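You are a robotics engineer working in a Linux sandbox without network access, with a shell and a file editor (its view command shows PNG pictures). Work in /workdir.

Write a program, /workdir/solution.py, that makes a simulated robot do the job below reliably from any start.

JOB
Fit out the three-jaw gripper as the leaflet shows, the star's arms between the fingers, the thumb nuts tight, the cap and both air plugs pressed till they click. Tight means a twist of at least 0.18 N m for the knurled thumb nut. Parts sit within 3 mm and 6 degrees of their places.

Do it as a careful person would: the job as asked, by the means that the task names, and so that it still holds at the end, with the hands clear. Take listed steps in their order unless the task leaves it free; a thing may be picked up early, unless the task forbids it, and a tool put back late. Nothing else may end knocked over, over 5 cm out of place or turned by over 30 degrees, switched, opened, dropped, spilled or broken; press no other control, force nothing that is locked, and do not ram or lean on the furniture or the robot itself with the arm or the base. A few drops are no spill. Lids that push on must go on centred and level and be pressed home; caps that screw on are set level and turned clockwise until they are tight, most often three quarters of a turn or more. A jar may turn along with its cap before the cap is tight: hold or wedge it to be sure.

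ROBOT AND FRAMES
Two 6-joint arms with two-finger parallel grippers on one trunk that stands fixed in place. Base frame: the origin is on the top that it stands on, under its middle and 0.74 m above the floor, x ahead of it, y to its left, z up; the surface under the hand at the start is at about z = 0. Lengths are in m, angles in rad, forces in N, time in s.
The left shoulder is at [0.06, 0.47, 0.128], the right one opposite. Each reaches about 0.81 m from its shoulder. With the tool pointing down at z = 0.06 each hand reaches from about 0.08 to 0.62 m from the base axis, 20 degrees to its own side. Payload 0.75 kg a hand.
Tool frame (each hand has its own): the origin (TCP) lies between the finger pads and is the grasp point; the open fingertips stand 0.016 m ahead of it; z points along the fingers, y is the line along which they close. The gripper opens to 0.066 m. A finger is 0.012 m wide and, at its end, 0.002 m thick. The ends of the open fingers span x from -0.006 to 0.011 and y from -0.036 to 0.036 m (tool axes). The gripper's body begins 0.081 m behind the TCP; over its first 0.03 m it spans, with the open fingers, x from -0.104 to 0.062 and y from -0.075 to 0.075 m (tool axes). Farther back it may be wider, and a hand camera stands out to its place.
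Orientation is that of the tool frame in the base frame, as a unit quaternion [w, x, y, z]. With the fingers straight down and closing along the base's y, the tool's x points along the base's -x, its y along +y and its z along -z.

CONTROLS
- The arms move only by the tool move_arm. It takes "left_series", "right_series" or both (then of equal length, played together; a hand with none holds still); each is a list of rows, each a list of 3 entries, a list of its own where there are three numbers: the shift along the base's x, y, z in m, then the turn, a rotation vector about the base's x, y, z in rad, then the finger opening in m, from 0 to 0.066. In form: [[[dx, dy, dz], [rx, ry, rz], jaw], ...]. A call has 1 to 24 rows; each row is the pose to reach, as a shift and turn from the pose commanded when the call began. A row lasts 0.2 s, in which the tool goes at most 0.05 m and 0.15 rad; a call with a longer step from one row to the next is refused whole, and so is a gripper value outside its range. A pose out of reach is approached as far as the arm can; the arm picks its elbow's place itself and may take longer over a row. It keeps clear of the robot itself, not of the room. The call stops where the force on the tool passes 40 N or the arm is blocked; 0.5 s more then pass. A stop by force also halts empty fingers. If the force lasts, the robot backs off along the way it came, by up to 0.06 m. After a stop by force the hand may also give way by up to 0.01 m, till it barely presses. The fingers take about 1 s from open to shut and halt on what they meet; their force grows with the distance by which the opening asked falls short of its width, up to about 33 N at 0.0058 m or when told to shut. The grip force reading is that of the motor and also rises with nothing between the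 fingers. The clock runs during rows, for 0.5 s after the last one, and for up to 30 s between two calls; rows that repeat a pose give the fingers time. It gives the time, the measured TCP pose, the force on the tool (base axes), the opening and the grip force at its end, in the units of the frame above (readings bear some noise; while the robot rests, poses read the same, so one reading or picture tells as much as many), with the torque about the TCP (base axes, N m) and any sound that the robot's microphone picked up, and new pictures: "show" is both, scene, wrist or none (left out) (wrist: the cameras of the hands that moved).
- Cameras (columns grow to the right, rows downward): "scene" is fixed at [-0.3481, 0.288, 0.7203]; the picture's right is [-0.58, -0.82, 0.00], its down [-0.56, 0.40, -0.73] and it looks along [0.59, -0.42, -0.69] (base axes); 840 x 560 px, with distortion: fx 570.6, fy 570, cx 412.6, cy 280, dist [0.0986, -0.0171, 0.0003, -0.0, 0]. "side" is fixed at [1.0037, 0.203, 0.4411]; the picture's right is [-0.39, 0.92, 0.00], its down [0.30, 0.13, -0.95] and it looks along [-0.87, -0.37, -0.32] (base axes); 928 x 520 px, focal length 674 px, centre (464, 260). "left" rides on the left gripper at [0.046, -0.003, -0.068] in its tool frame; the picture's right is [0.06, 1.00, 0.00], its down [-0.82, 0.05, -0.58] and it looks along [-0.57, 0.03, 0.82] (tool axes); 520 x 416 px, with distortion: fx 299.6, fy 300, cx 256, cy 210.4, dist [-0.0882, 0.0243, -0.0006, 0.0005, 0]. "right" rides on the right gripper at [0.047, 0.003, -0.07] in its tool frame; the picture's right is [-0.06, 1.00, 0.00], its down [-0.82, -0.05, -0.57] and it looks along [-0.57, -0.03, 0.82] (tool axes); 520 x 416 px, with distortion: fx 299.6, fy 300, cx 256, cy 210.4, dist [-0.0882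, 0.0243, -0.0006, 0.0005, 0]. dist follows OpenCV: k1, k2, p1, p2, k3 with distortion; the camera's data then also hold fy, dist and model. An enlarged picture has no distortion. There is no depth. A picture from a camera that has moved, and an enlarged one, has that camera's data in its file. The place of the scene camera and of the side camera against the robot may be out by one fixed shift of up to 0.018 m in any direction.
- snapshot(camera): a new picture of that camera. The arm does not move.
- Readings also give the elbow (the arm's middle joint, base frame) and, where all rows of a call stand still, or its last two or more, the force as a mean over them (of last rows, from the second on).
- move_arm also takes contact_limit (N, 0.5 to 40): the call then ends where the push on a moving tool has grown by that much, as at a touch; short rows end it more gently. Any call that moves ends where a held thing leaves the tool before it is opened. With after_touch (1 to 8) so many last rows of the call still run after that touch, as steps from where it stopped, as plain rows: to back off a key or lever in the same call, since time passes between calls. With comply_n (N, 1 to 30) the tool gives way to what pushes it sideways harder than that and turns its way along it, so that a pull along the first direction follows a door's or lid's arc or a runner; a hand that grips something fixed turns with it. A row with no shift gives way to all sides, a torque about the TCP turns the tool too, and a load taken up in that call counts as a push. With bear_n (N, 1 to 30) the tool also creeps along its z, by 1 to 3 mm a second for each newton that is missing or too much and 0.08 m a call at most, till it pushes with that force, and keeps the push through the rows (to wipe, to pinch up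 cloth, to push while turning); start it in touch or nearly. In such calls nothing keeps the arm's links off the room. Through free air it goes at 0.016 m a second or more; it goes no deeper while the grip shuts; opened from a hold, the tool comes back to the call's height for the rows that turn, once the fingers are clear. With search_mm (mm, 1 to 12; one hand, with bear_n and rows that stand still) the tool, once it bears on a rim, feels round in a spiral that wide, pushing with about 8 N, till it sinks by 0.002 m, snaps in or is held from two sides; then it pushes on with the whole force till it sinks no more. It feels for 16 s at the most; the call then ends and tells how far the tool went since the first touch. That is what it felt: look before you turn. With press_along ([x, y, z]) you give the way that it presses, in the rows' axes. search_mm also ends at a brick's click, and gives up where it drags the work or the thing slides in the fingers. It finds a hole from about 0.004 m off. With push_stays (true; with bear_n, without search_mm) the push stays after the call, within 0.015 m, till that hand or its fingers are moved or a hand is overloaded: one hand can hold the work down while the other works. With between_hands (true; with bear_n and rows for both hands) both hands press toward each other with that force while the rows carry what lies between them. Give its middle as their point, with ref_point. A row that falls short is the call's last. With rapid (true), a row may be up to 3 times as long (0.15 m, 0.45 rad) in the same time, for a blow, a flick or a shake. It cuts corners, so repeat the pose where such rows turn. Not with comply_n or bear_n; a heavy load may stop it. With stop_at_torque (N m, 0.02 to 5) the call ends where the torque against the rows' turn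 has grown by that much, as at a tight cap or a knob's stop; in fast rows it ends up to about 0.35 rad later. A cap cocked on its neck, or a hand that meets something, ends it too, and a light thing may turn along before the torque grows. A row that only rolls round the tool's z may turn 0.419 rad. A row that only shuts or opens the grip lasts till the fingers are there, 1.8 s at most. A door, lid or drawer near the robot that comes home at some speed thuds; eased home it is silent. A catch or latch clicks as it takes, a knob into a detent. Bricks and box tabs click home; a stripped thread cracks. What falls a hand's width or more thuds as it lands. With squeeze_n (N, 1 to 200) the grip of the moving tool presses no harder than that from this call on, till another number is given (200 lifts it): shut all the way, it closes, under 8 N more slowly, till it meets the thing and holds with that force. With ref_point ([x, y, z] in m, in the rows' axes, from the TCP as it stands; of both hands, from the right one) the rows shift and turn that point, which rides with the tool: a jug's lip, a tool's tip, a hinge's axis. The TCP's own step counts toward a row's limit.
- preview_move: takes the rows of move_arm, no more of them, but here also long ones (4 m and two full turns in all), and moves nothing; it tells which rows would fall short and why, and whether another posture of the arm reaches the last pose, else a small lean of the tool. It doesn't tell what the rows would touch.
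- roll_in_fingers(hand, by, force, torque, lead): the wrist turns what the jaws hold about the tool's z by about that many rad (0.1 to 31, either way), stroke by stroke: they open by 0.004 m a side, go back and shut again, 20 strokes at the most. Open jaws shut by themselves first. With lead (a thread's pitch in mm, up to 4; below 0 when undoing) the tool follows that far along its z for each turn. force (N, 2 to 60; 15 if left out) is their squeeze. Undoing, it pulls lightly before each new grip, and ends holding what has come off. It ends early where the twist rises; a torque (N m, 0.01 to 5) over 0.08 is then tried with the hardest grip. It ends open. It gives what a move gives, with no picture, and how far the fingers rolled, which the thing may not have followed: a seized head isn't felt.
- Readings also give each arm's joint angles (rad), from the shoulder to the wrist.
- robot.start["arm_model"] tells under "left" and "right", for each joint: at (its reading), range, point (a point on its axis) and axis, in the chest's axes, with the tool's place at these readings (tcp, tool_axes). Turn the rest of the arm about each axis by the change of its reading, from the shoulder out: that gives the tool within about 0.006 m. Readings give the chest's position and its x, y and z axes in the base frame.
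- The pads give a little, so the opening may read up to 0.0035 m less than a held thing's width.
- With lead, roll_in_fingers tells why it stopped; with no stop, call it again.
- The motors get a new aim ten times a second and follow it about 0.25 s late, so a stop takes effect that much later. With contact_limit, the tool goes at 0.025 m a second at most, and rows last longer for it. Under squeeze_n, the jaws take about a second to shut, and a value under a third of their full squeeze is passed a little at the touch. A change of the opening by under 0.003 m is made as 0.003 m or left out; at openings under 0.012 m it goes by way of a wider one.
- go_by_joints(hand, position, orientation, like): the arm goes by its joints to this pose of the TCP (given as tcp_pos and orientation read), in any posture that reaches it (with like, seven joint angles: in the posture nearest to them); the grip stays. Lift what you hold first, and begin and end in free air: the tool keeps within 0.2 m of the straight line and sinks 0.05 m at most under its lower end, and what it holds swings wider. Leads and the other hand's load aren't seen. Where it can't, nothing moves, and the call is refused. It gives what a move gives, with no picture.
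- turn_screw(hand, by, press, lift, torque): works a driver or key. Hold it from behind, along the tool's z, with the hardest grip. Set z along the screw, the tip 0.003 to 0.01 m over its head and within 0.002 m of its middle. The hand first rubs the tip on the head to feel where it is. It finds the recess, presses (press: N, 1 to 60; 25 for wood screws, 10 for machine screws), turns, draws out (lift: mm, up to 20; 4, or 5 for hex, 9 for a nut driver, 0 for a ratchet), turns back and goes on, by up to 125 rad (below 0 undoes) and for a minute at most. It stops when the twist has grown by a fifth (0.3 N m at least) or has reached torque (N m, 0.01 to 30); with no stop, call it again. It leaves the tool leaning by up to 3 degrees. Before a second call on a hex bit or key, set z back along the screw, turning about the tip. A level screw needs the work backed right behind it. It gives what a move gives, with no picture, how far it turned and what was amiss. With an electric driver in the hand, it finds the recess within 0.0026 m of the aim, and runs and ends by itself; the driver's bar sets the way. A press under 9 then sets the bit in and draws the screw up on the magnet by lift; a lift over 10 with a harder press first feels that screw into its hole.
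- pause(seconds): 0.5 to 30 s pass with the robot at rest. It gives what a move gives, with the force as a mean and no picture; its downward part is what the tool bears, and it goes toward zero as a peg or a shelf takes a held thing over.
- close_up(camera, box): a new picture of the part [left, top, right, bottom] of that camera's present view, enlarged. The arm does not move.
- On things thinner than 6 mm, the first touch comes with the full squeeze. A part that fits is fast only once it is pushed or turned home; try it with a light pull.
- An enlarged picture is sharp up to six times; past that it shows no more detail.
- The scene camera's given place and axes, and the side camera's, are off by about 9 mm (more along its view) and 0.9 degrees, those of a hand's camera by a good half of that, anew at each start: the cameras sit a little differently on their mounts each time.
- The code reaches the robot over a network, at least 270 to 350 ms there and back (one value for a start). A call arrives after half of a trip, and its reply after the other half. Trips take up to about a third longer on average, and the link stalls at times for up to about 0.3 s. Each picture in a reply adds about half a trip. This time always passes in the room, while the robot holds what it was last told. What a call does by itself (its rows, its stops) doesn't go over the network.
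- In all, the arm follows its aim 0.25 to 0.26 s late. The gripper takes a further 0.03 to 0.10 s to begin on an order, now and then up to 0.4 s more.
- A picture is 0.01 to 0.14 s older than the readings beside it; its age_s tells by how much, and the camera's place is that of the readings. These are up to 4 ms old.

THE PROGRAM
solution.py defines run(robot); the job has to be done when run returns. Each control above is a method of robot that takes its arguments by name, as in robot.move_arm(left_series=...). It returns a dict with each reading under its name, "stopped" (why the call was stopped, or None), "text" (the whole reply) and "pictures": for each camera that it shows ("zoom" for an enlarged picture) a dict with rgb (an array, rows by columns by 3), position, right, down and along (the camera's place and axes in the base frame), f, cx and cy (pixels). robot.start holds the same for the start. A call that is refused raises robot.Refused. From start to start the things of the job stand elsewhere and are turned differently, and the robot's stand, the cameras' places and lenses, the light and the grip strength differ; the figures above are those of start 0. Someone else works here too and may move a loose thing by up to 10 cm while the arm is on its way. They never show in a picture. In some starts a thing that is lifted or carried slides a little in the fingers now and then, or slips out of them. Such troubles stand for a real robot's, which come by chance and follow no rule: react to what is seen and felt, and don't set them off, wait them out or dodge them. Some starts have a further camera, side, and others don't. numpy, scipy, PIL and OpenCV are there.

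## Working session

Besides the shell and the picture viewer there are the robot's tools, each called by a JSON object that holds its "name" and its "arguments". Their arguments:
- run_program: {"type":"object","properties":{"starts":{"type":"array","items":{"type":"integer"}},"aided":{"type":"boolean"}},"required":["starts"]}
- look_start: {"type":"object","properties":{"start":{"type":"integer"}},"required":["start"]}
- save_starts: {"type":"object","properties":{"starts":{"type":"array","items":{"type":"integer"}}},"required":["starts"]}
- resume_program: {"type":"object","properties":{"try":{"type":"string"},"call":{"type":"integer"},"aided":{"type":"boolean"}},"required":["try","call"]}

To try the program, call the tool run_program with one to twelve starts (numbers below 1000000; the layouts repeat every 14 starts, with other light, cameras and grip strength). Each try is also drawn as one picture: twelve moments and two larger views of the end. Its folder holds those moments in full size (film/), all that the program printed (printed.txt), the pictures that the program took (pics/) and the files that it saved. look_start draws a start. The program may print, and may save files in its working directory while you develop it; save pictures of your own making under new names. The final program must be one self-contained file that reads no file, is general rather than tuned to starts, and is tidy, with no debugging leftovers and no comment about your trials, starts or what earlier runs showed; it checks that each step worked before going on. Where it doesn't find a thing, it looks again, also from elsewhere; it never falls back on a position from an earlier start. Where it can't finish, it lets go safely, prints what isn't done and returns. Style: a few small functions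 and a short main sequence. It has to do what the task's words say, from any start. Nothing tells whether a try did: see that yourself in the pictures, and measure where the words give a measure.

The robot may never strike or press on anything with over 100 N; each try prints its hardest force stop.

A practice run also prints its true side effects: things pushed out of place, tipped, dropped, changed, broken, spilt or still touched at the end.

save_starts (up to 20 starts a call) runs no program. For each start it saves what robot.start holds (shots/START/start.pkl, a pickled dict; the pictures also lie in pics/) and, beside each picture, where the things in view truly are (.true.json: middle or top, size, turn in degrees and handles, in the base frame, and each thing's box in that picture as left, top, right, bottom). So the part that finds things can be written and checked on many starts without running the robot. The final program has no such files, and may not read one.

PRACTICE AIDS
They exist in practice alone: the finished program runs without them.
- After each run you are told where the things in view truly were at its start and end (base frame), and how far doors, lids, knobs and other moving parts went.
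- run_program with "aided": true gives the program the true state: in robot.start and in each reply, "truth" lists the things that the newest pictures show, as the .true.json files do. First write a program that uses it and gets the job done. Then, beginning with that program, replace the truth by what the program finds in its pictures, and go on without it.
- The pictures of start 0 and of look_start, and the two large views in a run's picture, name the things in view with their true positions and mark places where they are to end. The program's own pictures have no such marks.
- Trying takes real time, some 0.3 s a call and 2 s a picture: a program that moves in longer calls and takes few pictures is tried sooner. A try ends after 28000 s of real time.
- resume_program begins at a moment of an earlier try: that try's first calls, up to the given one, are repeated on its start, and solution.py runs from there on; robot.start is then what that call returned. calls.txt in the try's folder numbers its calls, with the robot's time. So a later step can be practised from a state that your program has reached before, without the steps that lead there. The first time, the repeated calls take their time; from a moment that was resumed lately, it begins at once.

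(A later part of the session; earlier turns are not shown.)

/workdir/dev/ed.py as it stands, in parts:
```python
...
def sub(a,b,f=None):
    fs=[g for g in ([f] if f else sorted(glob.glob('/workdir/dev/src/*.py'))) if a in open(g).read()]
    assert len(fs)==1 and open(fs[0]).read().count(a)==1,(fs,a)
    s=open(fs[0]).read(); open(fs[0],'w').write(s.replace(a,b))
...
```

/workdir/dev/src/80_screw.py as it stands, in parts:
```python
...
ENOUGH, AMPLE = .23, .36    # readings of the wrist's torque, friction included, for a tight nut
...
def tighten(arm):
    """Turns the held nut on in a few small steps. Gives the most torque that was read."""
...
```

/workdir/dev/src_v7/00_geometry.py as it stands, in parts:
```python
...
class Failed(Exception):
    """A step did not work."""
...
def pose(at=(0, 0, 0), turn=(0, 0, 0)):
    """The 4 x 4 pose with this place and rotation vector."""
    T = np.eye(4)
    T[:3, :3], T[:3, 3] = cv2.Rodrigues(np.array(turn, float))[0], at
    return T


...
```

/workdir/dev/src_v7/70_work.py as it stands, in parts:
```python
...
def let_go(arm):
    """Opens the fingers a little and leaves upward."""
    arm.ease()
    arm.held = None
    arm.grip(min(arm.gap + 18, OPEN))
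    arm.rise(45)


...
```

```bash
cd /workdir; ls dev/src; cat dev/src/80_screw.py
```

```text
00_geometry.py
10_models.py
15_parts.py
20_vision.py
30_arm.py
40_calib.py
50_bench.py
60_plan.py
70_work.py
80_screw.py
90_main.py
# ---------------------------------------------------------------- fastening

ENOUGH, AMPLE = .23, .36    # readings of the wrist's torque, friction included, for a tight nut
KNURL, ASTRIDE = 26, 37     # a nut's width, and the opening with which the fingers go round it


def stand_over(bench, at, point, width):
    """Brings the better hand upright over a place. Gives the pose that has a point of the tool there."""
    around = obstacles(bench)
    stands = [(effort(arm, T, width, *around), arm, T) for arm in bench.arms
              for T in [down(at, yaw) @ pose(-point) for yaw in range(0, 360, 15)]]
    for cost, arm, tool in sorted(stands, key=lambda one: one[0])[:16]:
        if cost < np.inf and bench.use(arm).allows(tool):
            arm.jaw = ASTRIDE
            arm.travel(raised(tool, 44))
            arm.reset()
            trim(bench, at)
            return tool
    raise Failed(f"no hand can stand over {np.round(at)}")


def press_home(bench, part, goal):
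    """Presses with the shut fingertips on a part that sits in its place, till it clicks."""
    tool = stand_over(bench, apply(goal, (0, 0, part.points[:, 2].max())), TIP, 0)
    arm = bench.arm
    arm.grip(0)
    arm.close_in(raised(tool, 2))
    arm.press(39)
    let_go(arm)
    if not arm.clicked:
        raise Failed(f"the {part.name} does not click")


def take_stand(bench, nut):
    """Brings a hand down round a nut. Gives its pose there, and how far it can roll back and forth."""
    tool = stand_over(bench, nut[:3, 3], np.array([0, 0, 32]), KNURL)
    arm, around, ends = bench.arm, obstacles(bench), []
    arm.close_in(tool)
    for way in (-1, 1):
        turns = [pose(turn=(0, 0, turn)) for turn in way * np.arange(.2, 3.3, .2)
                 if abs(arm.wrist + turn) < 3.05]
        free = [effort(arm, tool @ turn, KNURL, *around) < np.inf for turn in turns] + [False]
        clear = min(free.index(False), arm.clear_rows([arm.aim @ turn for turn in turns]))
        ends.append(way * .2 * (clear - 1))
    if ends[1] - ends[0] < .5:
        raise Failed("there is no room to turn the nut")
    return tool, ends


def tighten(arm):
    """Turns the held nut on in a few small steps. Gives the most torque that was read."""
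    peak = 0
    for _ in range(4):
        arm.roll(.035, 1)
        peak = max(peak, arm.reading("wrist_torque")[2])
        if peak > AMPLE:
            break
    return peak


def screw(bench, nut):
    """Screws down a nut that rests on its stud, stroke by stroke, until it is tight at this pose."""
    tool, (back, forth) = take_stand(bench, nut)
    arm, turned, stopped, wanted = bench.arm, 0, None, AMPLE - .05
    first, last = arm.wrist + back, arm.wrist + forth
    while turned < (THREAD + 3) * 2 * np.pi:
        arm.roll(first - arm.wrist, .4)
        arm.settle(tool @ pose(turn=(0, 0, back)), 1.2, 4)
        arm.grip(0)
        if not -6 < arm.gap - KNURL < 3:
            raise Failed("the nut is not on its stud")
        if not stopped:
            stopped = arm.roll(last - arm.wrist, .15, stop_at_torque=.2)
            if stopped and "torque" not in stopped:
                raise Failed(f"the {arm.side} arm {stopped}")
        elif tighten(arm) > wanted:
            return let_go(arm)
        else:
            stopped, wanted = None, max(wanted - .02, ENOUGH)
        turned += max(arm.wrist - first, .5)
        arm.grip(ASTRIDE)
    raise Failed("the nut does not become tight")
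```

```bash
cd /workdir; cat dev/build.sh; cat dev/src/90_main.py; cat dev/tq.sh; ls tries 2>/dev/null | tail -15; ls
```

```text
#!/bin/bash
# build.sh [experiment.py] ; build.sh final
cd /workdir
if [ "$1" = final ]; then cat dev/src/*.py > solution.py; else cat dev/src/*.py dev/hooks.py $1 > solution.py; fi
python3 -c "import ast;ast.parse(open('solution.py').read())"
# ---------------------------------------------------------------- the job

def do_step(bench, part, goal):
    """Fits one part, with several goes at it."""
    travel, there, failure = THREAD * (part is NUT), False, None
    final = raised(goal, -travel)
    for arm in bench.arms:
        arm.clicked = False
    for _ in range(14):
        try:
            if failure:
                print(f"Trying again: {failure}.")
                free_hand(bench)
                overlook(bench)
                there, failure = seated(bench, part, goal, travel), None
            there = there or bring(bench, part, goal)
            if there and part.clicks and not bench.clicked:
                press_home(bench, part, goal)
            if there and travel:
                screw(bench, final)
                if not seated(bench, part, final):
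                    raise Failed("the nut is not down on its finger")
            if there:
                return bench.fitted.append(Thing(part, final))
        except Failed as error:
            failure = error
    raise Failed(f"the {part.name} could not be fitted")


def run(robot):
    left, right = Arm(robot, "left"), Arm(robot, "right")
    bench, todo = None, list(STEPS)
    try:
        right.park()
        calibrate(left, None)
        left.park()
        calibrate(right, left)
        bench = Bench((left, right))
        while todo:
            do_step(bench, *todo[0])
            del todo[0]
    except Failed as failure:
        print(f"Stopped: {failure}. Not fitted: {', '.join(part.name for part, _ in todo)}.")
    if bench:
        with suppress(Failed):
            free_hand(bench)
            bench.arm.park()
#!/bin/bash
# torque history per nut
for d in /workdir/runs/$1_start*; do echo -n "${d##*_}:"; sed -E 's/\[[^]]*\]//g' $d/out.txt | awk '/ STAND /{printf "\n   "; on=1; tot=0; pw=""} / STEP /{on=0} on&&$2=="."{for(i=1;i<=NF;i++){if($i~/^tz/)t=substr($i,3); if($i~/^w-?[0-9]/)w=substr($i,2); if($i=="gap")g=$(i+1)}; if(g<30&&pw!=""&&w>pw)tot+=w-pw; if($0~/torque grew/)printf " S@%.1f",tot/360; else if(g<30&&pg<30&&$4==1&&w-pw>=0&&w-pw<5)printf " %s",t; pw=w; pg=g} / TIGHTEN /{printf " %s;",substr($3,1,1)}'; echo; done
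dev
pics
runs
shots
solution.py
start0
tmp
```

```bash
cd /workdir; dev/tq.sh 033 | cut -c1-260; cat dev/src/30_arm.py
```

```text
start76:
    S@3.6 -0.06 0.13 0.25 0.30 0; S@3.6 0.20 0.14 0.06 0.11 0; S@3.6 0.17 0.13 0.12 0.12 0; S@3.6 0.16 0.10 0.09 0.07 0; S@3.6 0.12 0.12 0.11 0.05 0; S@3.6 0.21 0.17 0.12 0.04 0; S@3.6 0.20 0.14 0.15 0.04 0; S@3.6 0.20 0.17 0.12 -0.06 0; S@3.5 0.20 0.17 0.14 0
    S@0.0 0.18 0.16 0.13 0.11 0; S@0.0 0.23 0.21 0.20 0.05 0; S@-0.0 0.24 0.17 0.16 0.13 0; S@-0.0 0.25 0.25 0.11 0.11 0;
    S@6.1 0.08 0.18 0.20 0.28 0; S@6.1 0.07 0.06 0.05 0.22 0; S@6.1 0.19 0.16 0.12 0.06 0; S@6.1 0.23 0.19 0.14 0.16 0; S@6.1 0.14 0.16 0.10 0.07 0; S@6.1 0.18 0.15 0.10 0.06 0; S@6.1 0.21 0.16 0.12 0.09 0; S@6.1 0.20 0.19 0.13 0.10 0; S@6.1 0.22 0.21 0.17 0.1
    S@3.6 0.05 0.14 0.22 0.22 0; S@3.6 0.07 0.07 0.08 0.21 0; S@3.6 0.19 0.16 0.14 0.12 0; S@3.6 0.25 0.20 0.17 0.16 0;
start77:
    S@3.6 0.19 0.11 0.05 0.02 0; S@3.6 0.23 0.23 0.20 0.18 0; S@3.6 0.27 0.27 0.19 0.03 0;
    S@6.3 0.19 0.16 0.21 0.23 0; S@6.3 0.13 0.18 0.09 0.06 0; S@6.3 0.24 0.18 0.13 0.19 0; S@6.3 0.24 0.20 0.15 0.08 0; S@6.3 0.19 0.14 0.14 0.04 0; S@6.3 0.21 0.23 0.15 0.11 0; S@6.3 0.19 0.22 0.14 0.13 0; S@6.3 0.21 0.22 0.14 0.12 0; S@6.3 0.22 0.20 0.14 0.1
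    S@3.7 0.30 0.31 0.24 0.19 0; S@3.7 0.13 0.24 0.18 0.10 0; S@3.7 0.25 0.32 0.27 0.27 0;
start78:
    S@3.6 0.25 0.27 0.32 0.34 0;
    S@6.0 0.22 0.31 0.30 0.37 0;
    S@3.6 0.03 0.10 0.20 0.25 0; S@3.6 0.24 0.21 0.21 0.08 0; S@3.6 0.29 0.29 0.22 0.15 0;
start79:
    S@3.9 0.31 0.38 0;
    S@5.9 0.08 0.14 0.21 0.25 0; S@5.9 0.14 0.03 0.15 0.15 0; S@5.9 0.22 0.19 0.05 0.14 0; S@5.9 0.01 0.11 0.13 0.17 0; S@5.9 0.19 0.20 0.06 0.10 0; S@5.9 0.19 0.07 0.07 0.15 0; S@5.9 0.17 0.19 0.09 0.13 0; S@5.9 0.17 0.09 0.08 0.15 0; S@5.9 0.23 0.19 0.20 0.1
    S@3.6 0.09 0.13 0.20 0.24 0; S@3.6 0.17 0.18 0.08 0.17 0; S@3.6 0.16 0.13 0.12 0.05 0; S@3.6 0.20 0.19 0.15 0.18 0; S@3.6 0.28 0.17 0.19 0.09 0;
start80:
    S@3.3 0.27 0.21 0.19 0.20 0; S@3.3 0.10 0.09 0.03 0.12 0; S@3.3 0.24 0.24 0.28 0.21 0;
    S@6.1 0.11 0.17 0.18 0.20 0; S@6.1 0.13 0.05 0.14 0.15 0; S@6.1 0.19 0.12 0.02 0.12 0; S@6.1 0.14 0.16 0.05 0.14 0; S@6.1 0.17 0.16 0.01 0.15 0; S@6.1 0.05 0.07 0.13 0.16 0; S@6.1 0.21 0.13 0.15 0.07 0; S@6.1 0.22 0.23 0.13 0.20 0; S@6.1 0.26 0.24 0.18 0.1
    S@3.9 0.12 0.12 0.21 0.18 0; S@3.9 0.14 0.12 0.05 0.09 0; S@3.9 0.16 0.16 0.12 0.07 0; S@3.9 0.16 0.18 0.12 0.10 0; S@3.9 0.17 0.19 0.09 0.12 0; S@3.9 0.19 0.18 0.16 0.10 0; S@3.9 0.20 0.20 0.14 0.14 0; S@3.9 0.21 0.18 0.13 0.15 0; S@3.9 0.21 0.18 0.18 0.1
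start81:
    S@3.9 0.21 0.14 0.17 0.07 0; S@3.9 0.20 0.19 0.19 0.15 0; S@3.9 0.24 0.23 0.20 0.15 0; S@3.9 0.26 0.21 0.24 0.17 0;
    S@6.1 0.28 0.23 0.23 0.18 0; S@6.0 0.30 0.25 0.25 0.16 0;
    S@3.5 0.36 0.37 0;
start82:
    S@3.6 0.24 0.19 0.21 0.03 0; S@3.6 0.19 0.25 0.14 0.16 0; S@3.6 0.29 0.26 0.25 0.14 0;
    S@6.1 0.11 0.05 0.16 0.22 0; S@6.1 0.15 0.14 0.02 0.12 0; S@6.1 0.19 0.18 0.07 0.03 0; S@6.1 0.16 0.13 0.12 0.10 0; S@6.1 0.22 0.11 0.10 0.09 0; S@6.1 0.18 0.18 0.12 0.05 0; S@6.1 0.17 0.17 0.12 0.08 0; S@6.1 0.19 0.16 0.08 0.06 0; S@6.1 0.21 0.19 0.15 -0.
    S@3.6 0.16 0.10 0.01 0.10 0; S@3.6 0.04 0.11 0.05 0.15 0; S@3.6 0.16 0.20 0.06 0.10 0; S@3.6 0.18 0.11 0.07 0.13 0; S@3.6 0.20 0.19 0.15 0.15 0; S@3.6 0.23 0.20 0.13 0.12 0; S@3.6 0.24 0.22 0.16 0.03 0;
start83:
    S@3.6 0.16 0.08 0.09 0.16 0; S@3.6 0.07 0.06 0.02 0.11 0; S@3.6 0.20 0.16 0.16 0.07 0; S@3.6 0.20 0.20 0.16 0.09 0; S@3.6 0.19 0.18 0.16 0.14 0; S@3.6 0.23 0.17 0.13 0.11 0; S@3.6 0.25 0.18 0.19 0.14 0;
    S@6.1 0.34 0.28 0.27 0.22 0;
    S@3.5 0.32 0.30 0.26 0.25 0;
start84:
    S@3.8 0.22 0.24 0.33 0.30 0;
    S@3.6 0.34 0.28 0.34 0.34 0;
    S@3.6 0.22 0.23 0.25 0.24 0; S@3.6 0.06 0.12 0.23 0.23 0; S@3.6 0.17 0.17 0.10 0.22 0; S@3.6 0.21 0.18 0.17 0.08 0; S@3.6 0.20 0.26 0.17 0.15 0;
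start85:
    S@4.2 0.22 0.24 0.18 0.17 0; S@4.2 0.22 0.23 0.20 0.17 0; S@4.2 0.26 0.18 0.17 0.18 0; S@4.3 0.31 0.24 0.23 0.22 0;
    S@3.6 0.20 0.26 0.30 0.36 0;
    S@3.5 0.34 0.41 0;
start86:
    S@3.3 0.15 0.15 0.12 0.05 0; S@3.3 0.20 0.15 0.11 0.09 0; S@3.3 0.23 0.20 0.19 0.15 0; S@3.3 0.21 0.23 0.17 0.17 0; S@3.3 0.30 0.19 0.18 0.13 0;
    S@6.1 0.19 0.34 0.44 0;
    S@3.9 0.09 0.26 0.36 0.41 0;
start87:
    S@3.6 0.07 0.12 0.25 0.31 0; S@3.6 0.14 0.09 0.09 0.17 0; S@3.6 0.18 0.09 0.08 0.20 0; S@3.6 0.14 0.03 0.13 0.22 0; S@3.6 0.07 0.13 0.08 0.06 0; S@3.6 0.14 0.15 0.15 0.09 0; S@3.6 0.20 0.11 0.09 0.09 0; S@3.6 0.17 0.14 0.11 0.11 0; S@3.6 0.19 0.17 0.09 0.0
    S@-0.0 0.17 0.17 0.12 0.12 0; S@-0.0 0.22 0.17 0.14 0.14 0; S@-0.0 0.21 0.19 0.16 0.06 0; S@-0.0 0.22 0.14 0.13 0.12 0; S@-0.0 0.22 0.21 0.12 0.07 0; S@-0.0 0.20 0.17 0.15 0.14 0; S@-0.0 0.23 0.21 0.18 0.11 0; S@-0.0 0.20 0.22 0.16 0.11 0; S@-0.0 0.25 0.21
    S@6.0 0.24 0.17 0.15 0.16 0; S@6.0 0.25 0.27 0.22 0.21 0; S@6.0 0.32 0.20 0.25 0.21 0;
    S@3.6 0.20 0.27 0.34 0.33 0;
# ---------------------------------------------------------------- arms

JOINTS = [0, 1, 3, 4, 5, 6]
MARGINS = np.array([.1, .1, .3, 1.8, .03, .15])     # how far plans keep the joints from their ends
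OPEN, TRAVEL, BERTH = 66, 190, 150      # widest opening, height for travel, berth given to the trunk
TOUCH = 12                              # an upward force that friction alone does not explain
SHORT = "fell short"


class Arm:
    """One arm, with what it has learnt about the errors of its readings."""

    def __init__(self, robot, side):
        self.robot, self.side, self.reply = robot, side, robot.start
        model, chest = robot.start["arm_model"][side], np.array(robot.start["chest position"])
        self.pivots = (np.array(model["point"])[JOINTS] + chest) * 1000
        self.axes, self.rest, self.limits = (np.array(model[k])[JOINTS] for k in ("axis", "at", "range"))
        self.rest_tool = framed(model["tcp"] + chest, model["tool_axes"])
        self.wide = Picture(robot.start["pictures"][side])
        self.eye = self.read_eye = inv(self.read) @ self.wide.read      # the camera in the tool frame
        self.base = self.mean_base = np.eye(4)                          # the base in the world frame
        self.aim, self.jaw = self.read, OPEN                            # what was last commanded
        self.offsets, self.clicked = np.zeros(6), False
        self.table = None                                               # the table's colour to its camera
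        self.held = None                                                # (part, pose in the tool frame)

    def reading(self, name):
        return np.array(self.reply[f"{self.side}_{name}"])

    @property
    def read(self):
        """The tool's pose in the base frame, as read."""
        turn = Rotation.from_quat(np.roll(self.reading("orientation"), -1)).as_rotvec()
        return pose(self.reading("tcp_pos") * 1000, turn)

    @property
    def joints(self):
        """The joint readings, made finer by the reading of the tool's pose."""
        joints = self.reading("joint angles")[JOINTS]
        T, J = self.forward(joints)
        return joints + np.linalg.solve(J, twist(self.read, T))

    @property
    def wrist(self):
        """How far the last joint has rolled the tool about its z."""
        return -self.joints[5] * np.sign(self.axes[5, 2])

    @property
    def gap(self):
        return self.reading("finger_gap") * 1000

    @property
    def push(self):
        return self.reading("contact_force")[2]

    @property
    def tool(self):
        """The tool's true pose in the world."""
        return self.base @ self.error(self.joints, self.offsets) @ self.read

    @property
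    def camera(self):
        return self.tool @ self.eye

    @property
    def shoulder(self):
        return apply(self.base, self.pivots[1])

    def forward(self, joints):
        """The tool's pose in the base frame at these joint angles, and its Jacobian."""
        T, pivots, axes = np.eye(4), [], []
        for pivot, axis, turn in zip(self.pivots, self.axes, joints - self.rest):
            pivots.append(apply(T, pivot))
            axes.append(T[:3, :3] @ axis)
            T = T @ pose(pivot, axis * turn)
            T[:3, 3] -= T[:3, :3] @ pivot
        T = T @ self.rest_tool
        return T, np.c_[np.cross(axes, T[:3, 3] - pivots), axes].T

    def error(self, joints, offsets):
        return self.forward(joints + offsets)[0] @ inv(self.forward(joints)[0])

    def solve(self, goal, margin=1):
        """The joint readings that bring the tool to a pose in the world, or None if none do well."""
        goal, joints = inv(self.base) @ goal, self.rest.copy()
        joints[5] += np.radians(heading((inv(goal) @ self.rest_tool)[:, 0])) * np.sign(self.axes[5, 2])
        for _ in range(25):
            T, J = self.forward(joints)
            step = np.linalg.solve(J, twist(goal, T))
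            joints += step / max(1, abs(step).max() / .3)
            if abs(step).max() < 1e-3:
                joints = (joints - self.offsets + np.pi) % (2 * np.pi) - np.pi
                room = np.minimum(joints - self.limits[:, 0], self.limits[:, 1] - joints)
                return joints if (room > margin * MARGINS).all() else None
        return None

    def call(self, control, **arguments):
        try:
            reply = getattr(self.robot, control)(**arguments)
        except self.robot.Refused as refusal:
            raise Failed(f"the {self.side} arm refused: {refusal}") from None
        if control != "preview_move":
            self.reply = {**self.reply, **reply}
            self.clicked |= bool(re.search("heard:.*(snap|click)", reply["text"]))
        return reply

    def series(self, aims):
        """The argument that takes the tool through these poses of the base frame, a row each."""
        steps = [twist(T, self.aim) for T in aims]
        return {f"{self.side}_series": [[(step[:3] / 1000).tolist(), step[3:].tolist(), self.jaw / 1000]
                                        for step in steps]}

    def follow(self, aims, rows=24, **options):
        """Commands poses of the base frame, so many to a call. Tells why it stopped, if it did."""
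        while aims:
            some = aims[:rows]
            reply = self.call("move_arm", **self.series(some), **options)
            short = re.search(r"out of reach.*?row (\d+)", reply["text"])       # such a row ends the call
            aims = aims[int(short[1]) if short else rows:]
            self.aim = self.read if short or reply["stopped"] else some[-1]
            if reply["stopped"] or short and aims:
                return reply["stopped"] or SHORT
        return None

    def reset(self):
        """In free air, commands the pose that is read, after which the command is known exactly."""
        aim = self.read
        at, turn, like = (self.reading(name).tolist() for name in ("tcp_pos", "orientation", "joint angles"))
        self.call("go_by_joints", hand=self.side, position=at, orientation=turn, like=like)
        self.aim = aim

    def path(self, goals, step, lead=0, fade=False):
        """The poses to command for straight lines through goals in the world.

        The joints lag behind their commands. That lag is kept up, unless it is to fade on the way;
        lead is added to it.
        """
        joints, read = self.joints, self.read
        lag = np.linalg.solve(self.forward(joints)[1], twist(self.aim, read))
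        rest = inv(self.error(joints, lag) @ read) @ self.aim
        way = [(joints, read[:3, 3])]
        for goal in goals:
            (joints, at), end = way[-1], self.solve(goal, .3)
            if end is None:
                raise Failed(f"the {self.side} arm cannot reach {goal[:3, 3].round()}")
            shift = self.forward(end)[0][:3, 3] - at
            n = int(max(norm(shift) / step, abs(end - joints).sum() / .12)) + 1
            way += [(joints + t * (end - joints), at + t * shift) for t in np.arange(1, n + 1) / n]
        aims = []
        for k, (joints, at) in enumerate(way[1:], 2):
            T = self.forward(joints + lag * (1 - fade * k / len(way)) + lead)[0]
            aims.append(pose(at - self.forward(joints)[0][:3, 3]) @ T @ rest)
        return aims

    def move(self, *goals, step=35, lead=0, fade=False):
        """Goes through poses of the world. Tells whether the robot went all the way."""
        stopped = self.follow(self.path(goals, step, lead, fade))
        if stopped and stopped != SHORT:
            raise Failed(f"the {self.side} arm {stopped}")
        return not stopped

    def route(self, goal, wider=0):
        """The stops on a way to a pose from above, over the chuck and well round the trunk.

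        A way that is to keep wider of the trunk also slants at its ends.
        """
        def clear(T):
            away = T[:2, 3] - self.base[:2, 3]
            return pose((*away * max((BERTH + wider) / norm(away) - 1, 0), 0)) @ T

        height = max(TRAVEL, self.tool[2, 3], goal[2, 3])
        first, last = (raised(T, height - T[2, 3]) for T in (self.tool, goal))
        ends = [self.solve(clear(T)) for T in (first, last)]
        ends = [self.joints if end is None else end for end in ends]
        halfway = self.base @ self.forward(np.mean(ends, 0))[0]
        halfway[:3, 3] = (clear(first) + clear(last))[:3, 3] / 2
        stops = [clear(first), clear(halfway), clear(last)]
        if not wider:
            near = norm(first[:2, 3] - last[:2, 3]) < 30 and angle(first, last) < 30
            stops = [first, last] if near else [first, *stops, last]
        return [T for T in map(self.within_reach, stops) if T is not None] + [goal]

    def within_reach(self, T):
        """A pose, drawn toward the shoulder if the arm needs that, or None."""
        inward = placed(yaw=self.outward(T[:3, 3]))[:3, 0]
        tries = (pose(-inward * back) @ T for back in range(0, 160, 20))
        return next((T for T in tries if self.solve(T) is not None), None)

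    def travel(self, goal):
        if not any(self.move(*self.route(goal, wider), fade=True) for wider in (0, 40, 80)):
            raise Failed(f"the {self.side} arm finds no way to {goal[:3, 3].round()}")

    def clear_rows(self, aims):
        """Through how many of these commands the robot would go without falling short."""
        text = self.call("preview_move", **self.series(aims))["text"] if aims else ""
        short = re.search(r"short: rows? (\d+)", text)
        return int(short[1]) - 1 if short else len(aims)

    def allows(self, goal):
        """Whether the robot, which keeps clear of itself, would go to a pose."""
        aims = self.path(self.route(goal), 100, fade=True)
        aims = aims[::-(len(aims) // 12 + 1)][::-1]
        return self.clear_rows(aims) == len(aims)

    def settle(self, goal, within, tries=6):
        """Corrects the tool's pose until it is this near to a goal, or it bears on something."""
        for _ in range(tries):
            tool = self.tool
            miss = twist(goal, tool)
            near = norm(miss[:2]) < within and -1.5 * within < miss[2] < 3 and norm(miss[3:]) < .02
            if near or self.push > TOUCH:
                return
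            shift = .7 * miss[:3] * (1, 1, not 0 < miss[2] < 3)
            self.move(pose(tool[:3, 3] + shift, .7 * miss[3:]) @ pose(-tool[:3, 3]) @ tool, step=4)

    def close_in(self, goal):
        """Brings the tool along its z to a pose, unless it meets something."""
        self.move(goal @ pose((0, 0, -24)))
        self.settle(goal @ pose((0, 0, -24)), 2.2, 3)
        if self.push < TOUCH:
            self.move(goal @ pose((0, 0, -5)), step=6)
            self.settle(goal, 1.2)

    def press(self, most):
        """Pushes straight down, giving way to the sides, until there is a click or so many newtons."""
        for _ in range(25):
            force = self.reading("contact_force")
            if self.clicked or norm(force) > most or self.follow([pose((*force[:2] / 14, -2.5)) @ self.aim]):
                break

    def ease(self):
        """Takes the push off whatever the hand bears on."""
        for _ in range(4):
            if self.push > 6:
                self.follow([pose(self.reading("contact_force") / (5, 5, 1.7)) @ self.aim])

    def rise(self, height):
        """Lifts straight up. The joints that stick as they turn back are given a start."""
        self.move(raised(self.tool, height), step=6, lead=(0, -.025, -.011, 0, .003, 0))

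    def roll(self, turn, step, **options):
        """Turns the tool about its z by the wrist alone. Tells why it stopped, if it did."""
        n = int(abs(turn) / step) + 1
        aims = [self.aim @ pose(turn=(0, 0, turn * k / n)) for k in range(1, n + 1)]
        return self.follow(aims, min(int(3 / step), 24), **options)

    def grip(self, opening):
        self.jaw = opening
        self.follow([self.aim])

    def look(self, at=None, span=None):
        """A picture from the hand: the whole view, or enlarged to span mm round a point in the world."""
        if at is None:
            return Picture(self.call("snapshot", camera=self.side)["pictures"][self.side])
        at = apply(inv(self.camera), at)
        half = np.clip(span * self.wide.focal[0] / at[2] / self.wide.size[1], .17, 1) * self.wide.size / 2
        middle = np.clip(self.wide.project(at), half, self.wide.size - half)
        window = np.r_[middle - half, middle + half].astype(int).tolist()
        return Picture(self.call("close_up", camera=self.side, box=window)["pictures"]["zoom"])

    def covers(self, others=()):
        """The fingers and other (model, pose) pairs that may hide things, in the camera's frame."""
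        view = inv(self.camera)
        return [(fingers(round(self.gap - 1)), inv(self.eye))] + [(model, view @ T) for model, T in others]

    def outward(self, at):
        """The heading from the shoulder to a point."""
        return heading(np.subtract(at[:2], self.shoulder[:2]))

    def around(self, swing, out, height, pitch=0):
        """A pose of the tool, swing degrees from straight ahead toward the other arm."""
        yaw = -swing * np.sign(self.pivots[1, 1])
        return self.base @ placed((*self.pivots[1, :2], 0), yaw) @ down((out, 0, height), 0, pitch)

    def park(self):
        self.travel(self.around(25, 230, 230))
```

```bash
cd /workdir/dev; cat > p_tmp.py <<'EOF'
from ed import *
sub("""ENOUGH, AMPLE = .23, .36    # readings of the wrist's torque, friction included, for a tight nut
""", """AMPLE = .36                 # the reading of the wrist's torque, friction included, at a well tight nut
""")
sub('''    """Screws down a nut that rests on its stud, stroke by stroke, until it is tight at this pose."""
''', '''    """Screws down a nut that rests on its stud, stroke by stroke, until it is tight at this pose.

    It is tight when it has stopped a stroke and then bears a high torque, or when it goes on
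    stopping strokes as soon as they begin.
    """
''')
sub("""    arm, turned, stopped, wanted = bench.arm, 0, None, AMPLE - .05
""", """    arm, turned, stopped, stalls = bench.arm, 0, None, 0
""")
sub("""                raise Failed(f"the {arm.side} arm {stopped}")
        elif tighten(arm) > wanted:
            return let_go(arm)
        else:
            stopped, wanted = None, max(wanted - .02, ENOUGH)
""", """                raise Failed(f"the {arm.side} arm {stopped}")
            stalls = stalls + 1 if stopped and arm.wrist - first < .6 else 0
        elif tighten(arm) > AMPLE - .05 - .02 * stalls or stalls >= 5:
            return let_go(arm)
        else:
            stopped = None
""")
EOF
python3 p_tmp.py; grep -n "ENOUGH" -r src hooks.py e37.py e32.py; sed -n 55,90p src/80_screw.py; cat e37.py; cat hooks.py | head -120
```

```text
        peak = max(peak, arm.reading("wrist_torque")[2])
        if peak > AMPLE:
            break
    return peak


def screw(bench, nut):
    """Screws down a nut that rests on its stud, stroke by stroke, until it is tight at this pose.

    It is tight when it has stopped a stroke and then bears a high torque, or when it goes on
    stopping strokes as soon as they begin.
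    """
    tool, (back, forth) = take_stand(bench, nut)
    arm, turned, stopped, stalls = bench.arm, 0, None, 0
    first, last = arm.wrist + back, arm.wrist + forth
    while turned < (THREAD + 3) * 2 * np.pi:
        arm.roll(first - arm.wrist, .4)
        arm.settle(tool @ pose(turn=(0, 0, back)), 1.2, 4)
        arm.grip(0)
        if not -6 < arm.gap - KNURL < 3:
            raise Failed("the nut is not on its stud")
        if not stopped:
            stopped = arm.roll(last - arm.wrist, .15, stop_at_torque=.2)
            if stopped and "torque" not in stopped:
                raise Failed(f"the {arm.side} arm {stopped}")
            stalls = stalls + 1 if stopped and arm.wrist - first < .6 else 0
        elif tighten(arm) > AMPLE - .05 - .02 * stalls or stalls >= 5:
            return let_go(arm)
        else:
            stopped = None
        turned += max(arm.wrist - first, .5)
        arm.grip(ASTRIDE)
    raise Failed("the nut does not become tight")



_screw0=screw
def screw(b,nut):
    _screw0(b,nut)
    def yaw(a):
        a.look(); t=a.reply.get('truth') or []; at=apply(inv(a.base),nut[:3,3])[:2]/1000
        t=[n for n in t if 'nut' in n['name'] and norm(n['centre'][:2]-at)<.02]
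        return t and t[0]['yaw']
    y0=yaw(b.arm); tool,(back,forth)=take_stand(b,nut); a=b.arm; ys=[y0]; tz=[]; w0=a.wrist+max(back,-.3)
    for k in range(2):
        a.roll(w0-a.wrist,.4); a.settle(tool@pose(turn=(0,0,max(back,-.3))),1.2,4); a.grip(0); gf=a.reading('grasp_force')
        for _ in range(4): a.roll(.09,1); tz.append(float(a.reading('wrist_torque')[2]))
        a.grip(ASTRIDE); ys.append(yaw(a))
    out('CHECK',ys,'grip',gf,np.array(tz)); let_go(a)

# ======== dev hooks
import pickle as _pk, time as _tm, traceback as _tb, os as _os
np.set_printoptions(precision=2, suppress=True, linewidth=220)
_O = open('out.txt', 'w'); _N = [0, 0]; _T0=_tm.time()
def out(*a): print(_N[0], *a, file=_O, flush=True)
_R = open('raw.pkl', 'wb'); _call0 = Arm.call
PARTS={p.name:p for p in (SPRING,STAR,CAP,FINGER,NUT,PLUG)}
START=int(_os.getcwd().split('start')[-1]); _B=[None]; _S=[]
def _things(l): return [(t.part.name,t.pose) for t in l]
def _call(self, control, **k):
    r = _call0(self, control, **k); _N[0] += 1
    _pk.dump((_N[0], self.side, control, k, {a: b for a, b in r.items() if a not in ('pictures',)}), _R); _R.flush()
    for c, p in r.get('pictures', {}).items():
        b=_B[0]
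        _pk.dump(dict(pic=p, side=self.side, tool=self.tool, eye=self.eye, gap=self.gap, base=self.base, held=None if self.held is None else (self.held[0].name, self.held[1]), truth=r.get('truth'), table=self.table, bench=b and dict(base=b.base,loose=_things(b.loose),fitted=_things(b.fitted))), open(f'p{_N[0]:04d}.pkl', 'wb'))
    if control=='preview_move' and 'every row' not in r['text']: out('   ? ',r['text'][:150])
    if control not in ('snapshot', 'close_up', 'preview_move'):
        extra = [l for l in r['text'].split('\n') if not l.startswith(('left_', 'right_', 'chest', 'time', 'left joints', 'right joints', 'stops so far', 'stopped'))]
        T = self.tool
        out('   .', self.side[0], len(k.get(self.side+'_series','')), 't%.0f' % r['time'], T[:3, 3].round(1), np.degrees(T[:2, 2]).round(1), 'F', self.reading('contact_force'), 'tz%.2f'%self.reading('wrist_torque')[2], 'w%.0f'%np.degrees(self.wrist), 'gap %.1f' % self.gap, (r['stopped'] or '')[:70], ' | '.join(extra)[:170])
    return r
Arm.call = _call
_fit0 = fit; _F = open('fits.pkl', 'wb'); _M=[]
def fit(picture, model, guess, doubt, reach, covers=(), axes=None):
    T, m = _fit0(picture, model, guess, doubt, reach, covers, axes); _M.append(round(float(m),2))
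    _pk.dump((_N[0], next((n for n, p in PARTS.items() if p.model is model), 'chuck' if model is CHUCK else 'other'), guess, T, m), _F); _F.flush()
    return T, m
def _wrap(name,before=None,after=None):
    f=globals()[name]
    def g(*a,**k):
        s=before(*a,**k) if before else None; _M.clear()
        r=f(*a,**k)
        if after: after(s,r,*a,**k)
        return r
    globals()[name]=g
def _d(T,O): return twist(T,O)[:3].round(1), np.degrees(twist(T,O)[3:]).round(1)
def _ps(T): return f'{T[:3,3].round(1)} lean {lean(T):.0f} yaw {heading(T[:,0]):.0f}'
_wrap('recognise',None,lambda s,r,b,p,at,fl,e=None: out('RECOG',p.name,at.round(),r and _ps(r.pose),_M,'' if e is None or not r else _d(r.pose,e)))
_wrap('inspect',lambda a:a.held[1],lambda s,r,a: out('inspect',max(_M),a.held[1][:3,3].round(1),*_d(a.held[1],s)))
_wrap('trim',lambda b,at:b.arm.base,lambda s,r,b,at: out('trim',_M,(apply(b.arm.base@inv(s),at)-at).round(1),_d(b.arm.base,s)[1]))
_wrap('steer',None,lambda s,r,a,g,*_: out('at',*_d(a.tool@a.held[1],g)))
_wrap('lower',None,lambda s,r,a,g: out('LOWER',a.held[0].name,r))
_wrap('sight',None,lambda s,r,a,p,g,*x,**k: a.held or out('SIGHT',p.name,round(r[1],2),round(r[2],2),*_d(r[0],g[0])))
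_wrap('plan',lambda *a:_tm.process_time(),lambda s,r,b,t,g: out('PLAN',t[0].part.name,'cpu %.0f'%(_tm.process_time()-s),r and (r[0].side,'tilt %.0f/%.0f'%(180-lean(r[4]@r[1]),180-lean(r[5]@r[1])),'from',_ps(r[4]),'to',_ps(r[5]))))
_wrap('take_stand',None,lambda s,r,b,n: out('STAND',b.arm.side,np.degrees([b.arm.wrist,*r[1]]).round()))
_wrap('tighten',None,lambda s,r,a: out('TIGHTEN',r))
_wrap('scan',None,lambda s,r,b: (out('SCAN',[t.part.name for t in b.loose]),np.save('ground.npy',b.ground)))
def _step(b,p,g):
    _B[0]=b; out('STEP',p.name,g[:3,3].round(),'wall %.0f cpu %.0f'%(_tm.time()-_T0,_tm.process_time()))
    _pk.dump(dict(arms=[{k:v for k,v in a.__dict__.items() if k not in('robot','wide','held','reply')} for a in b.arms],arm=b.arms.index(b.arm),base=b.base,loose=_things(b.loose),fitted=_things(b.fitted),ground=b.ground,n=_N[0],start=_S[0]),open(f'ck_{len(b.fitted)}.pkl','wb'))
_wrap('do_step',_step)
_print=print
def print(*a,**k):
    if 'file' not in k: out('PRINT',*a)
    _print(*a,**k)
def restore(robot,f):
    st=_pk.load(open(f,'rb')); now=robot.start; s0=st['start']
    _S[0]=s0; robot.start=s0; arms=[Arm(robot,'left'),Arm(robot,'right')]; robot.start=now
    for a,d in zip(arms,st['arms']): a.__dict__.update(d); a.reply={**s0,**now}
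    b=Bench(arms); b.arm=arms[st['arm']]; b.base=st['base']; b.ground=st['ground']; _B[0]=b
    b.loose,b.fitted=([Thing(PARTS[n],T) for n,T in st[k]] for k in ('loose','fitted'))
    return b
_run0=run
def run(robot):
    _S.append(robot.start)
    try: (globals().get('experiment') or _run0)(robot)
    except Exception: out('CRASH',_tb.format_exc()); raise
    finally: out('END wall %.0f cpu %.0f'%(_tm.time()-_T0,_tm.process_time()))
```

```bash
cd /workdir; for d in runs/033_start*; do sed -E 's/\[[^]]*\]//g' $d/out.txt | awk '/ STAND /{on=1; n=0; pw=""} / STEP /{on=0} on&&$2=="."{for(i=1;i<=NF;i++){if($i~/^w-?[0-9]/)w=substr($i,2); if($i=="gap")g=$(i+1)}; if($0~/torque grew/){n++; if(n>1) print int(w-pw)}; pw=w}'; done | sort -n | uniq -c
```

```text
      2 4
      4 7
      3 9
      6 10
      4 11
     11 12
     27 13
     27 14
     31 15
     19 16
     13 17
      6 18
      4 19
      2 20
      1 22
```

```bash
cd /workdir; dev/build.sh dev/e37.py; wc -l solution.py
```

```text
1423 solution.py
```

{"name": "run_program", "arguments": {"starts": [76,79,80,82,87], "aided": true}}

```text
start 76: the program ran to its end; ended at 1751 s after 968 calls; force stops 0; side effects: none; picture: runs/034_start76/film.png
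truly, at the start (base frame, m): green spring middle [0.054, 0.13, 0.009], turned 72.0 degrees; pusher star middle [-0.001, -0.152, 0.006], turned 92.0 degrees; gripper finger middle [0.206, -0.155, 0.015], turned -179.0 degrees; gripper finger middle [0.237, -0.209, 0.015], turned -162.0 degrees; gripper finger middle [0.22, -0.312, 0.015], turned 162.0 degrees; red cap middle [0.325, 0.132, 0.019], turned -156.0 degrees; knurled thumb nut middle [0.287, 0.034, 0.027], turned -47.0 degrees; knurled thumb nut middle [0.274, 0.109, 0.027], turned -156.0 degrees; knurled thumb nut middle [0.251, 0.159, 0.027], turned -156.0 degrees; blue air plug middle [0.144, 0.238, 0.027], turned 173.0 degrees; blue air plug middle [0.151, 0.288, 0.027], turned 173.0 degrees; parts board middle [0.299, 0.121, 0.01], turned 114.0 degrees; plug holder middle [0.147, 0.263, 0.013], turned 83.0 degrees
truly, at the end (base frame, m): green spring middle [0.135, -0.009, 0.092], turned 56.0 degrees; pusher star middle [0.144, -0.01, 0.107], turned 89.0 degrees; gripper finger middle [0.163, 0.038, 0.106], turned 60.0 degrees; gripper finger middle [0.079, -0.01, 0.106], turned -180.0 degrees; gripper finger middle [0.163, -0.058, 0.106], turned -60.0 degrees; red cap middle [0.135, -0.01, 0.121], turned -136.0 degrees; knurled thumb nut middle [0.066, -0.01, 0.118], turned -90.0 degrees; knurled thumb nut middle [0.17, 0.05, 0.118], turned 149.0 degrees; knurled thumb nut middle [0.169, -0.07, 0.118], turned 137.0 degrees; blue air plug middle [0.211, -0.03, 0.076], turned -121.0 degrees; blue air plug middle [0.211, 0.01, 0.076], turned -107.0 degrees; plug holder middle [0.148, 0.265, 0.013], turned 83.0 degrees; parts board middle [0.3, 0.123, 0.01], turned 114.0 degrees

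start 79: the program ran to its end; ended at 1717 s after 944 calls; force stops 0; side effects: none; picture: runs/034_start79/film.png
truly, at the start (base frame, m): green spring middle [0.004, 0.124, 0.009], turned -96.0 degrees; pusher star middle [0.112, -0.282, 0.006], turned -13.0 degrees; gripper finger middle [0.278, -0.108, 0.015], turned -150.0 degrees; gripper finger middle [0.231, -0.246, 0.015], turned -148.0 degrees; gripper finger middle [0.263, -0.176, 0.015], turned 160.0 degrees; red cap middle [0.285, 0.174, 0.019], turned -153.0 degrees; knurled thumb nut middle [0.26, 0.1, 0.027], turned -153.0 degrees; knurled thumb nut middle [0.235, 0.149, 0.027], turned -153.0 degrees; knurled thumb nut middle [0.193, 0.207, 0.027], turned -39.0 degrees; blue air plug middle [0.035, 0.182, 0.027], turned -174.0 degrees; blue air plug middle [0.03, 0.231, 0.027], turned -174.0 degrees; parts board middle [0.26, 0.162, 0.01], turned 117.0 degrees; plug holder middle [0.032, 0.206, 0.013], turned 96.0 degrees
truly, at the end (base frame, m): green spring middle [0.135, -0.01, 0.092], turned -135.0 degrees; pusher star middle [0.131, -0.018, 0.107], turned -29.0 degrees; gripper finger middle [0.163, -0.058, 0.106], turned -60.0 degrees; gripper finger middle [0.08, -0.01, 0.106], turned 180.0 degrees; gripper finger middle [0.163, 0.038, 0.106], turned 60.0 degrees; red cap middle [0.135, -0.01, 0.121], turned 178.0 degrees; knurled thumb nut middle [0.17, -0.07, 0.118], turned 158.0 degrees; knurled thumb nut middle [0.066, -0.01, 0.118], turned -157.0 degrees; knurled thumb nut middle [0.169, 0.05, 0.118], turned -107.0 degrees; blue air plug middle [0.211, -0.03, 0.076], turned -79.0 degrees; blue air plug middle [0.211, 0.01, 0.076], turned -80.0 degrees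; parts board middle [0.26, 0.162, 0.01], turned 117.0 degrees; plug holder middle [0.033, 0.205, 0.013], turned 96.0 degrees
Trying again: the star is no longer there.

start 80: the program ran to its end; ended at 1957 s after 1063 calls; force stops 0; side effects: none; picture: runs/034_start80/film.png
truly, at the start (base frame, m): green spring middle [-0.003, 0.105, 0.009], turned -102.0 degrees; pusher star middle [0.014, -0.301, 0.006], turned -24.0 degrees; gripper finger middle [0.21, -0.186, 0.015], turned -155.0 degrees; gripper finger middle [0.158, -0.276, 0.015], turned -180.0 degrees; gripper finger middle [0.247, -0.359, 0.015], turned -132.0 degrees; red cap middle [0.204, 0.129, 0.019], turned -176.0 degrees; knurled thumb nut middle [0.152, 0.071, 0.027], turned -176.0 degrees; knurled thumb nut middle [0.13, 0.131, 0.027], turned 160.0 degrees; knurled thumb nut middle [0.145, 0.18, 0.027], turned -176.0 degrees; blue air plug middle [0.067, 0.132, 0.027], turned 171.0 degrees; blue air plug middle [0.074, 0.181, 0.027], turned 171.0 degrees; parts board middle [0.176, 0.127, 0.01], turned 94.0 degrees; plug holder middle [0.07, 0.157, 0.013], turned 81.0 degrees
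truly, at the end (base frame, m): green spring middle [0.135, -0.06, 0.092], turned -56.0 degrees; pusher star middle [0.131, -0.068, 0.107], turned -30.0 degrees; gripper finger middle [0.163, -0.109, 0.106], turned -60.0 degrees; gripper finger middle [0.163, -0.012, 0.106], turned 60.0 degrees; gripper finger middle [0.079, -0.06, 0.106], turned 180.0 degrees; red cap middle [0.135, -0.06, 0.121], turned -143.0 degrees; knurled thumb nut middle [0.169, -0.12, 0.118], turned -163.0 degrees; knurled thumb nut middle [0.17, 0.0, 0.118], turned 67.0 degrees; knurled thumb nut middle [0.066, -0.06, 0.118], turned 125.0 degrees; blue air plug middle [0.211, -0.04, 0.076], turned -109.0 degrees; blue air plug middle [0.211, -0.08, 0.076], turned -157.0 degrees; parts board middle [0.176, 0.126, 0.01], turned 94.0 degrees; plug holder middle [0.071, 0.158, 0.013], turned 81.0 degrees
Trying again: the nut does not sit well.

start 82: the program ran to its end; ended at 1634 s after 933 calls; force stops 0; side effects: none; picture: runs/034_start82/film.png
truly, at the start (base frame, m): green spring middle [0.268, 0.126, 0.009], turned 30.0 degrees; pusher star middle [0.078, -0.2, 0.006], turned 5.0 degrees; gripper finger middle [0.254, -0.153, 0.015], turned -150.0 degrees; gripper finger middle [0.1, -0.094, 0.015], turned 167.0 degrees; gripper finger middle [0.171, -0.261, 0.015], turned -68.0 degrees; red cap middle [0.326, 0.275, 0.019], turned -169.0 degrees; knurled thumb nut middle [0.281, 0.21, 0.027], turned -169.0 degrees; knurled thumb nut middle [0.271, 0.264, 0.027], turned -169.0 degrees; knurled thumb nut middle [0.27, 0.329, 0.027], turned -5.0 degrees; blue air plug middle [0.167, 0.218, 0.027], turned 169.0 degrees; blue air plug middle [0.177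, 0.267, 0.027], turned 169.0 degrees; parts board middle [0.298, 0.269, 0.01], turned 101.0 degrees; plug holder middle [0.172, 0.242, 0.013], turned 79.0 degrees
truly, at the end (base frame, m): green spring middle [0.135, 0.041, 0.092], turned -60.0 degrees; pusher star middle [0.131, 0.033, 0.107], turned -29.0 degrees; gripper finger middle [0.079, 0.04, 0.106], turned 180.0 degrees; gripper finger middle [0.163, -0.008, 0.106], turned -60.0 degrees; gripper finger middle [0.163, 0.088, 0.106], turned 60.0 degrees; red cap middle [0.135, 0.04, 0.121], turned 136.0 degrees; knurled thumb nut middle [0.066, 0.04, 0.118], turned 122.0 degrees; knurled thumb nut middle [0.17, 0.1, 0.118], turned 124.0 degrees; knurled thumb nut middle [0.17, -0.02, 0.118], turned -89.0 degrees; blue air plug middle [0.211, 0.06, 0.076], turned -139.0 degrees; blue air plug middle [0.211, 0.02, 0.076], turned -117.0 degrees; parts board middle [0.298, 0.27, 0.01], turned 101.0 degrees; plug holder middle [0.172, 0.242, 0.013], turned 79.0 degrees

start 87: the program ran to its end; ended at 1944 s after 1023 calls; force stops 0; side effects: none; picture: runs/034_start87/film.png
truly, at the start (base frame, m): green spring middle [0.071, 0.285, 0.009], turned -165.0 degrees; pusher star middle [0.013, -0.252, 0.006], turned 123.0 degrees; gripper finger middle [0.056, -0.143, 0.015], turned -176.0 degrees; gripper finger middle [0.186, -0.203, 0.015], turned -167.0 degrees; gripper finger middle [0.197, -0.33, 0.015], turned -162.0 degrees; red cap middle [0.299, 0.15, 0.019], turned -171.0 degrees; knurled thumb nut middle [0.256, 0.115, 0.027], turned 174.0 degrees; knurled thumb nut middle [0.262, 0.169, 0.027], turned 174.0 degrees; knurled thumb nut middle [0.268, 0.224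, 0.027], turned 174.0 degrees; blue air plug middle [0.166, 0.234, 0.027], turned -157.0 degrees; blue air plug middle [0.147, 0.28, 0.027], turned -157.0 degrees; parts board middle [0.29, 0.166, 0.01], turned 84.0 degrees; plug holder middle [0.157, 0.257, 0.013], turned 113.0 degrees
truly, at the end (base frame, m): green spring middle [0.135, -0.009, 0.092], turned -165.0 degrees; pusher star middle [0.144, -0.01, 0.107], turned 90.0 degrees; gripper finger middle [0.163, 0.038, 0.106], turned 60.0 degrees; gripper finger middle [0.08, -0.01, 0.106], turned -180.0 degrees; gripper finger middle [0.163, -0.058, 0.106], turned -60.0 degrees; red cap middle [0.135, -0.01, 0.121], turned 119.0 degrees; knurled thumb nut middle [0.066, -0.01, 0.118], turned 167.0 degrees; knurled thumb nut middle [0.17, -0.07, 0.118], turned -119.0 degrees; knurled thumb nut middle [0.17, 0.05, 0.118], turned 122.0 degrees; blue air plug middle [0.211, -0.03, 0.076], turned -100.0 degrees; blue air plug middle [0.211, 0.01, 0.076], turned -82.0 degrees; plug holder middle [0.156, 0.258, 0.013], turned 113.0 degrees; parts board middle [0.289, 0.167, 0.01], turned 84.0 degrees
Trying again: the fingers met something beside the cap.
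Trying again: the right arm stopped in row 5 (right hand): the held thing left the tool; the commanded pose is now the measured one.
Trying again: the finger is no longer there.
Trying again: the left arm stopped in row 9 (left hand): the held thing left the tool; the commanded pose is now the measured one.
```

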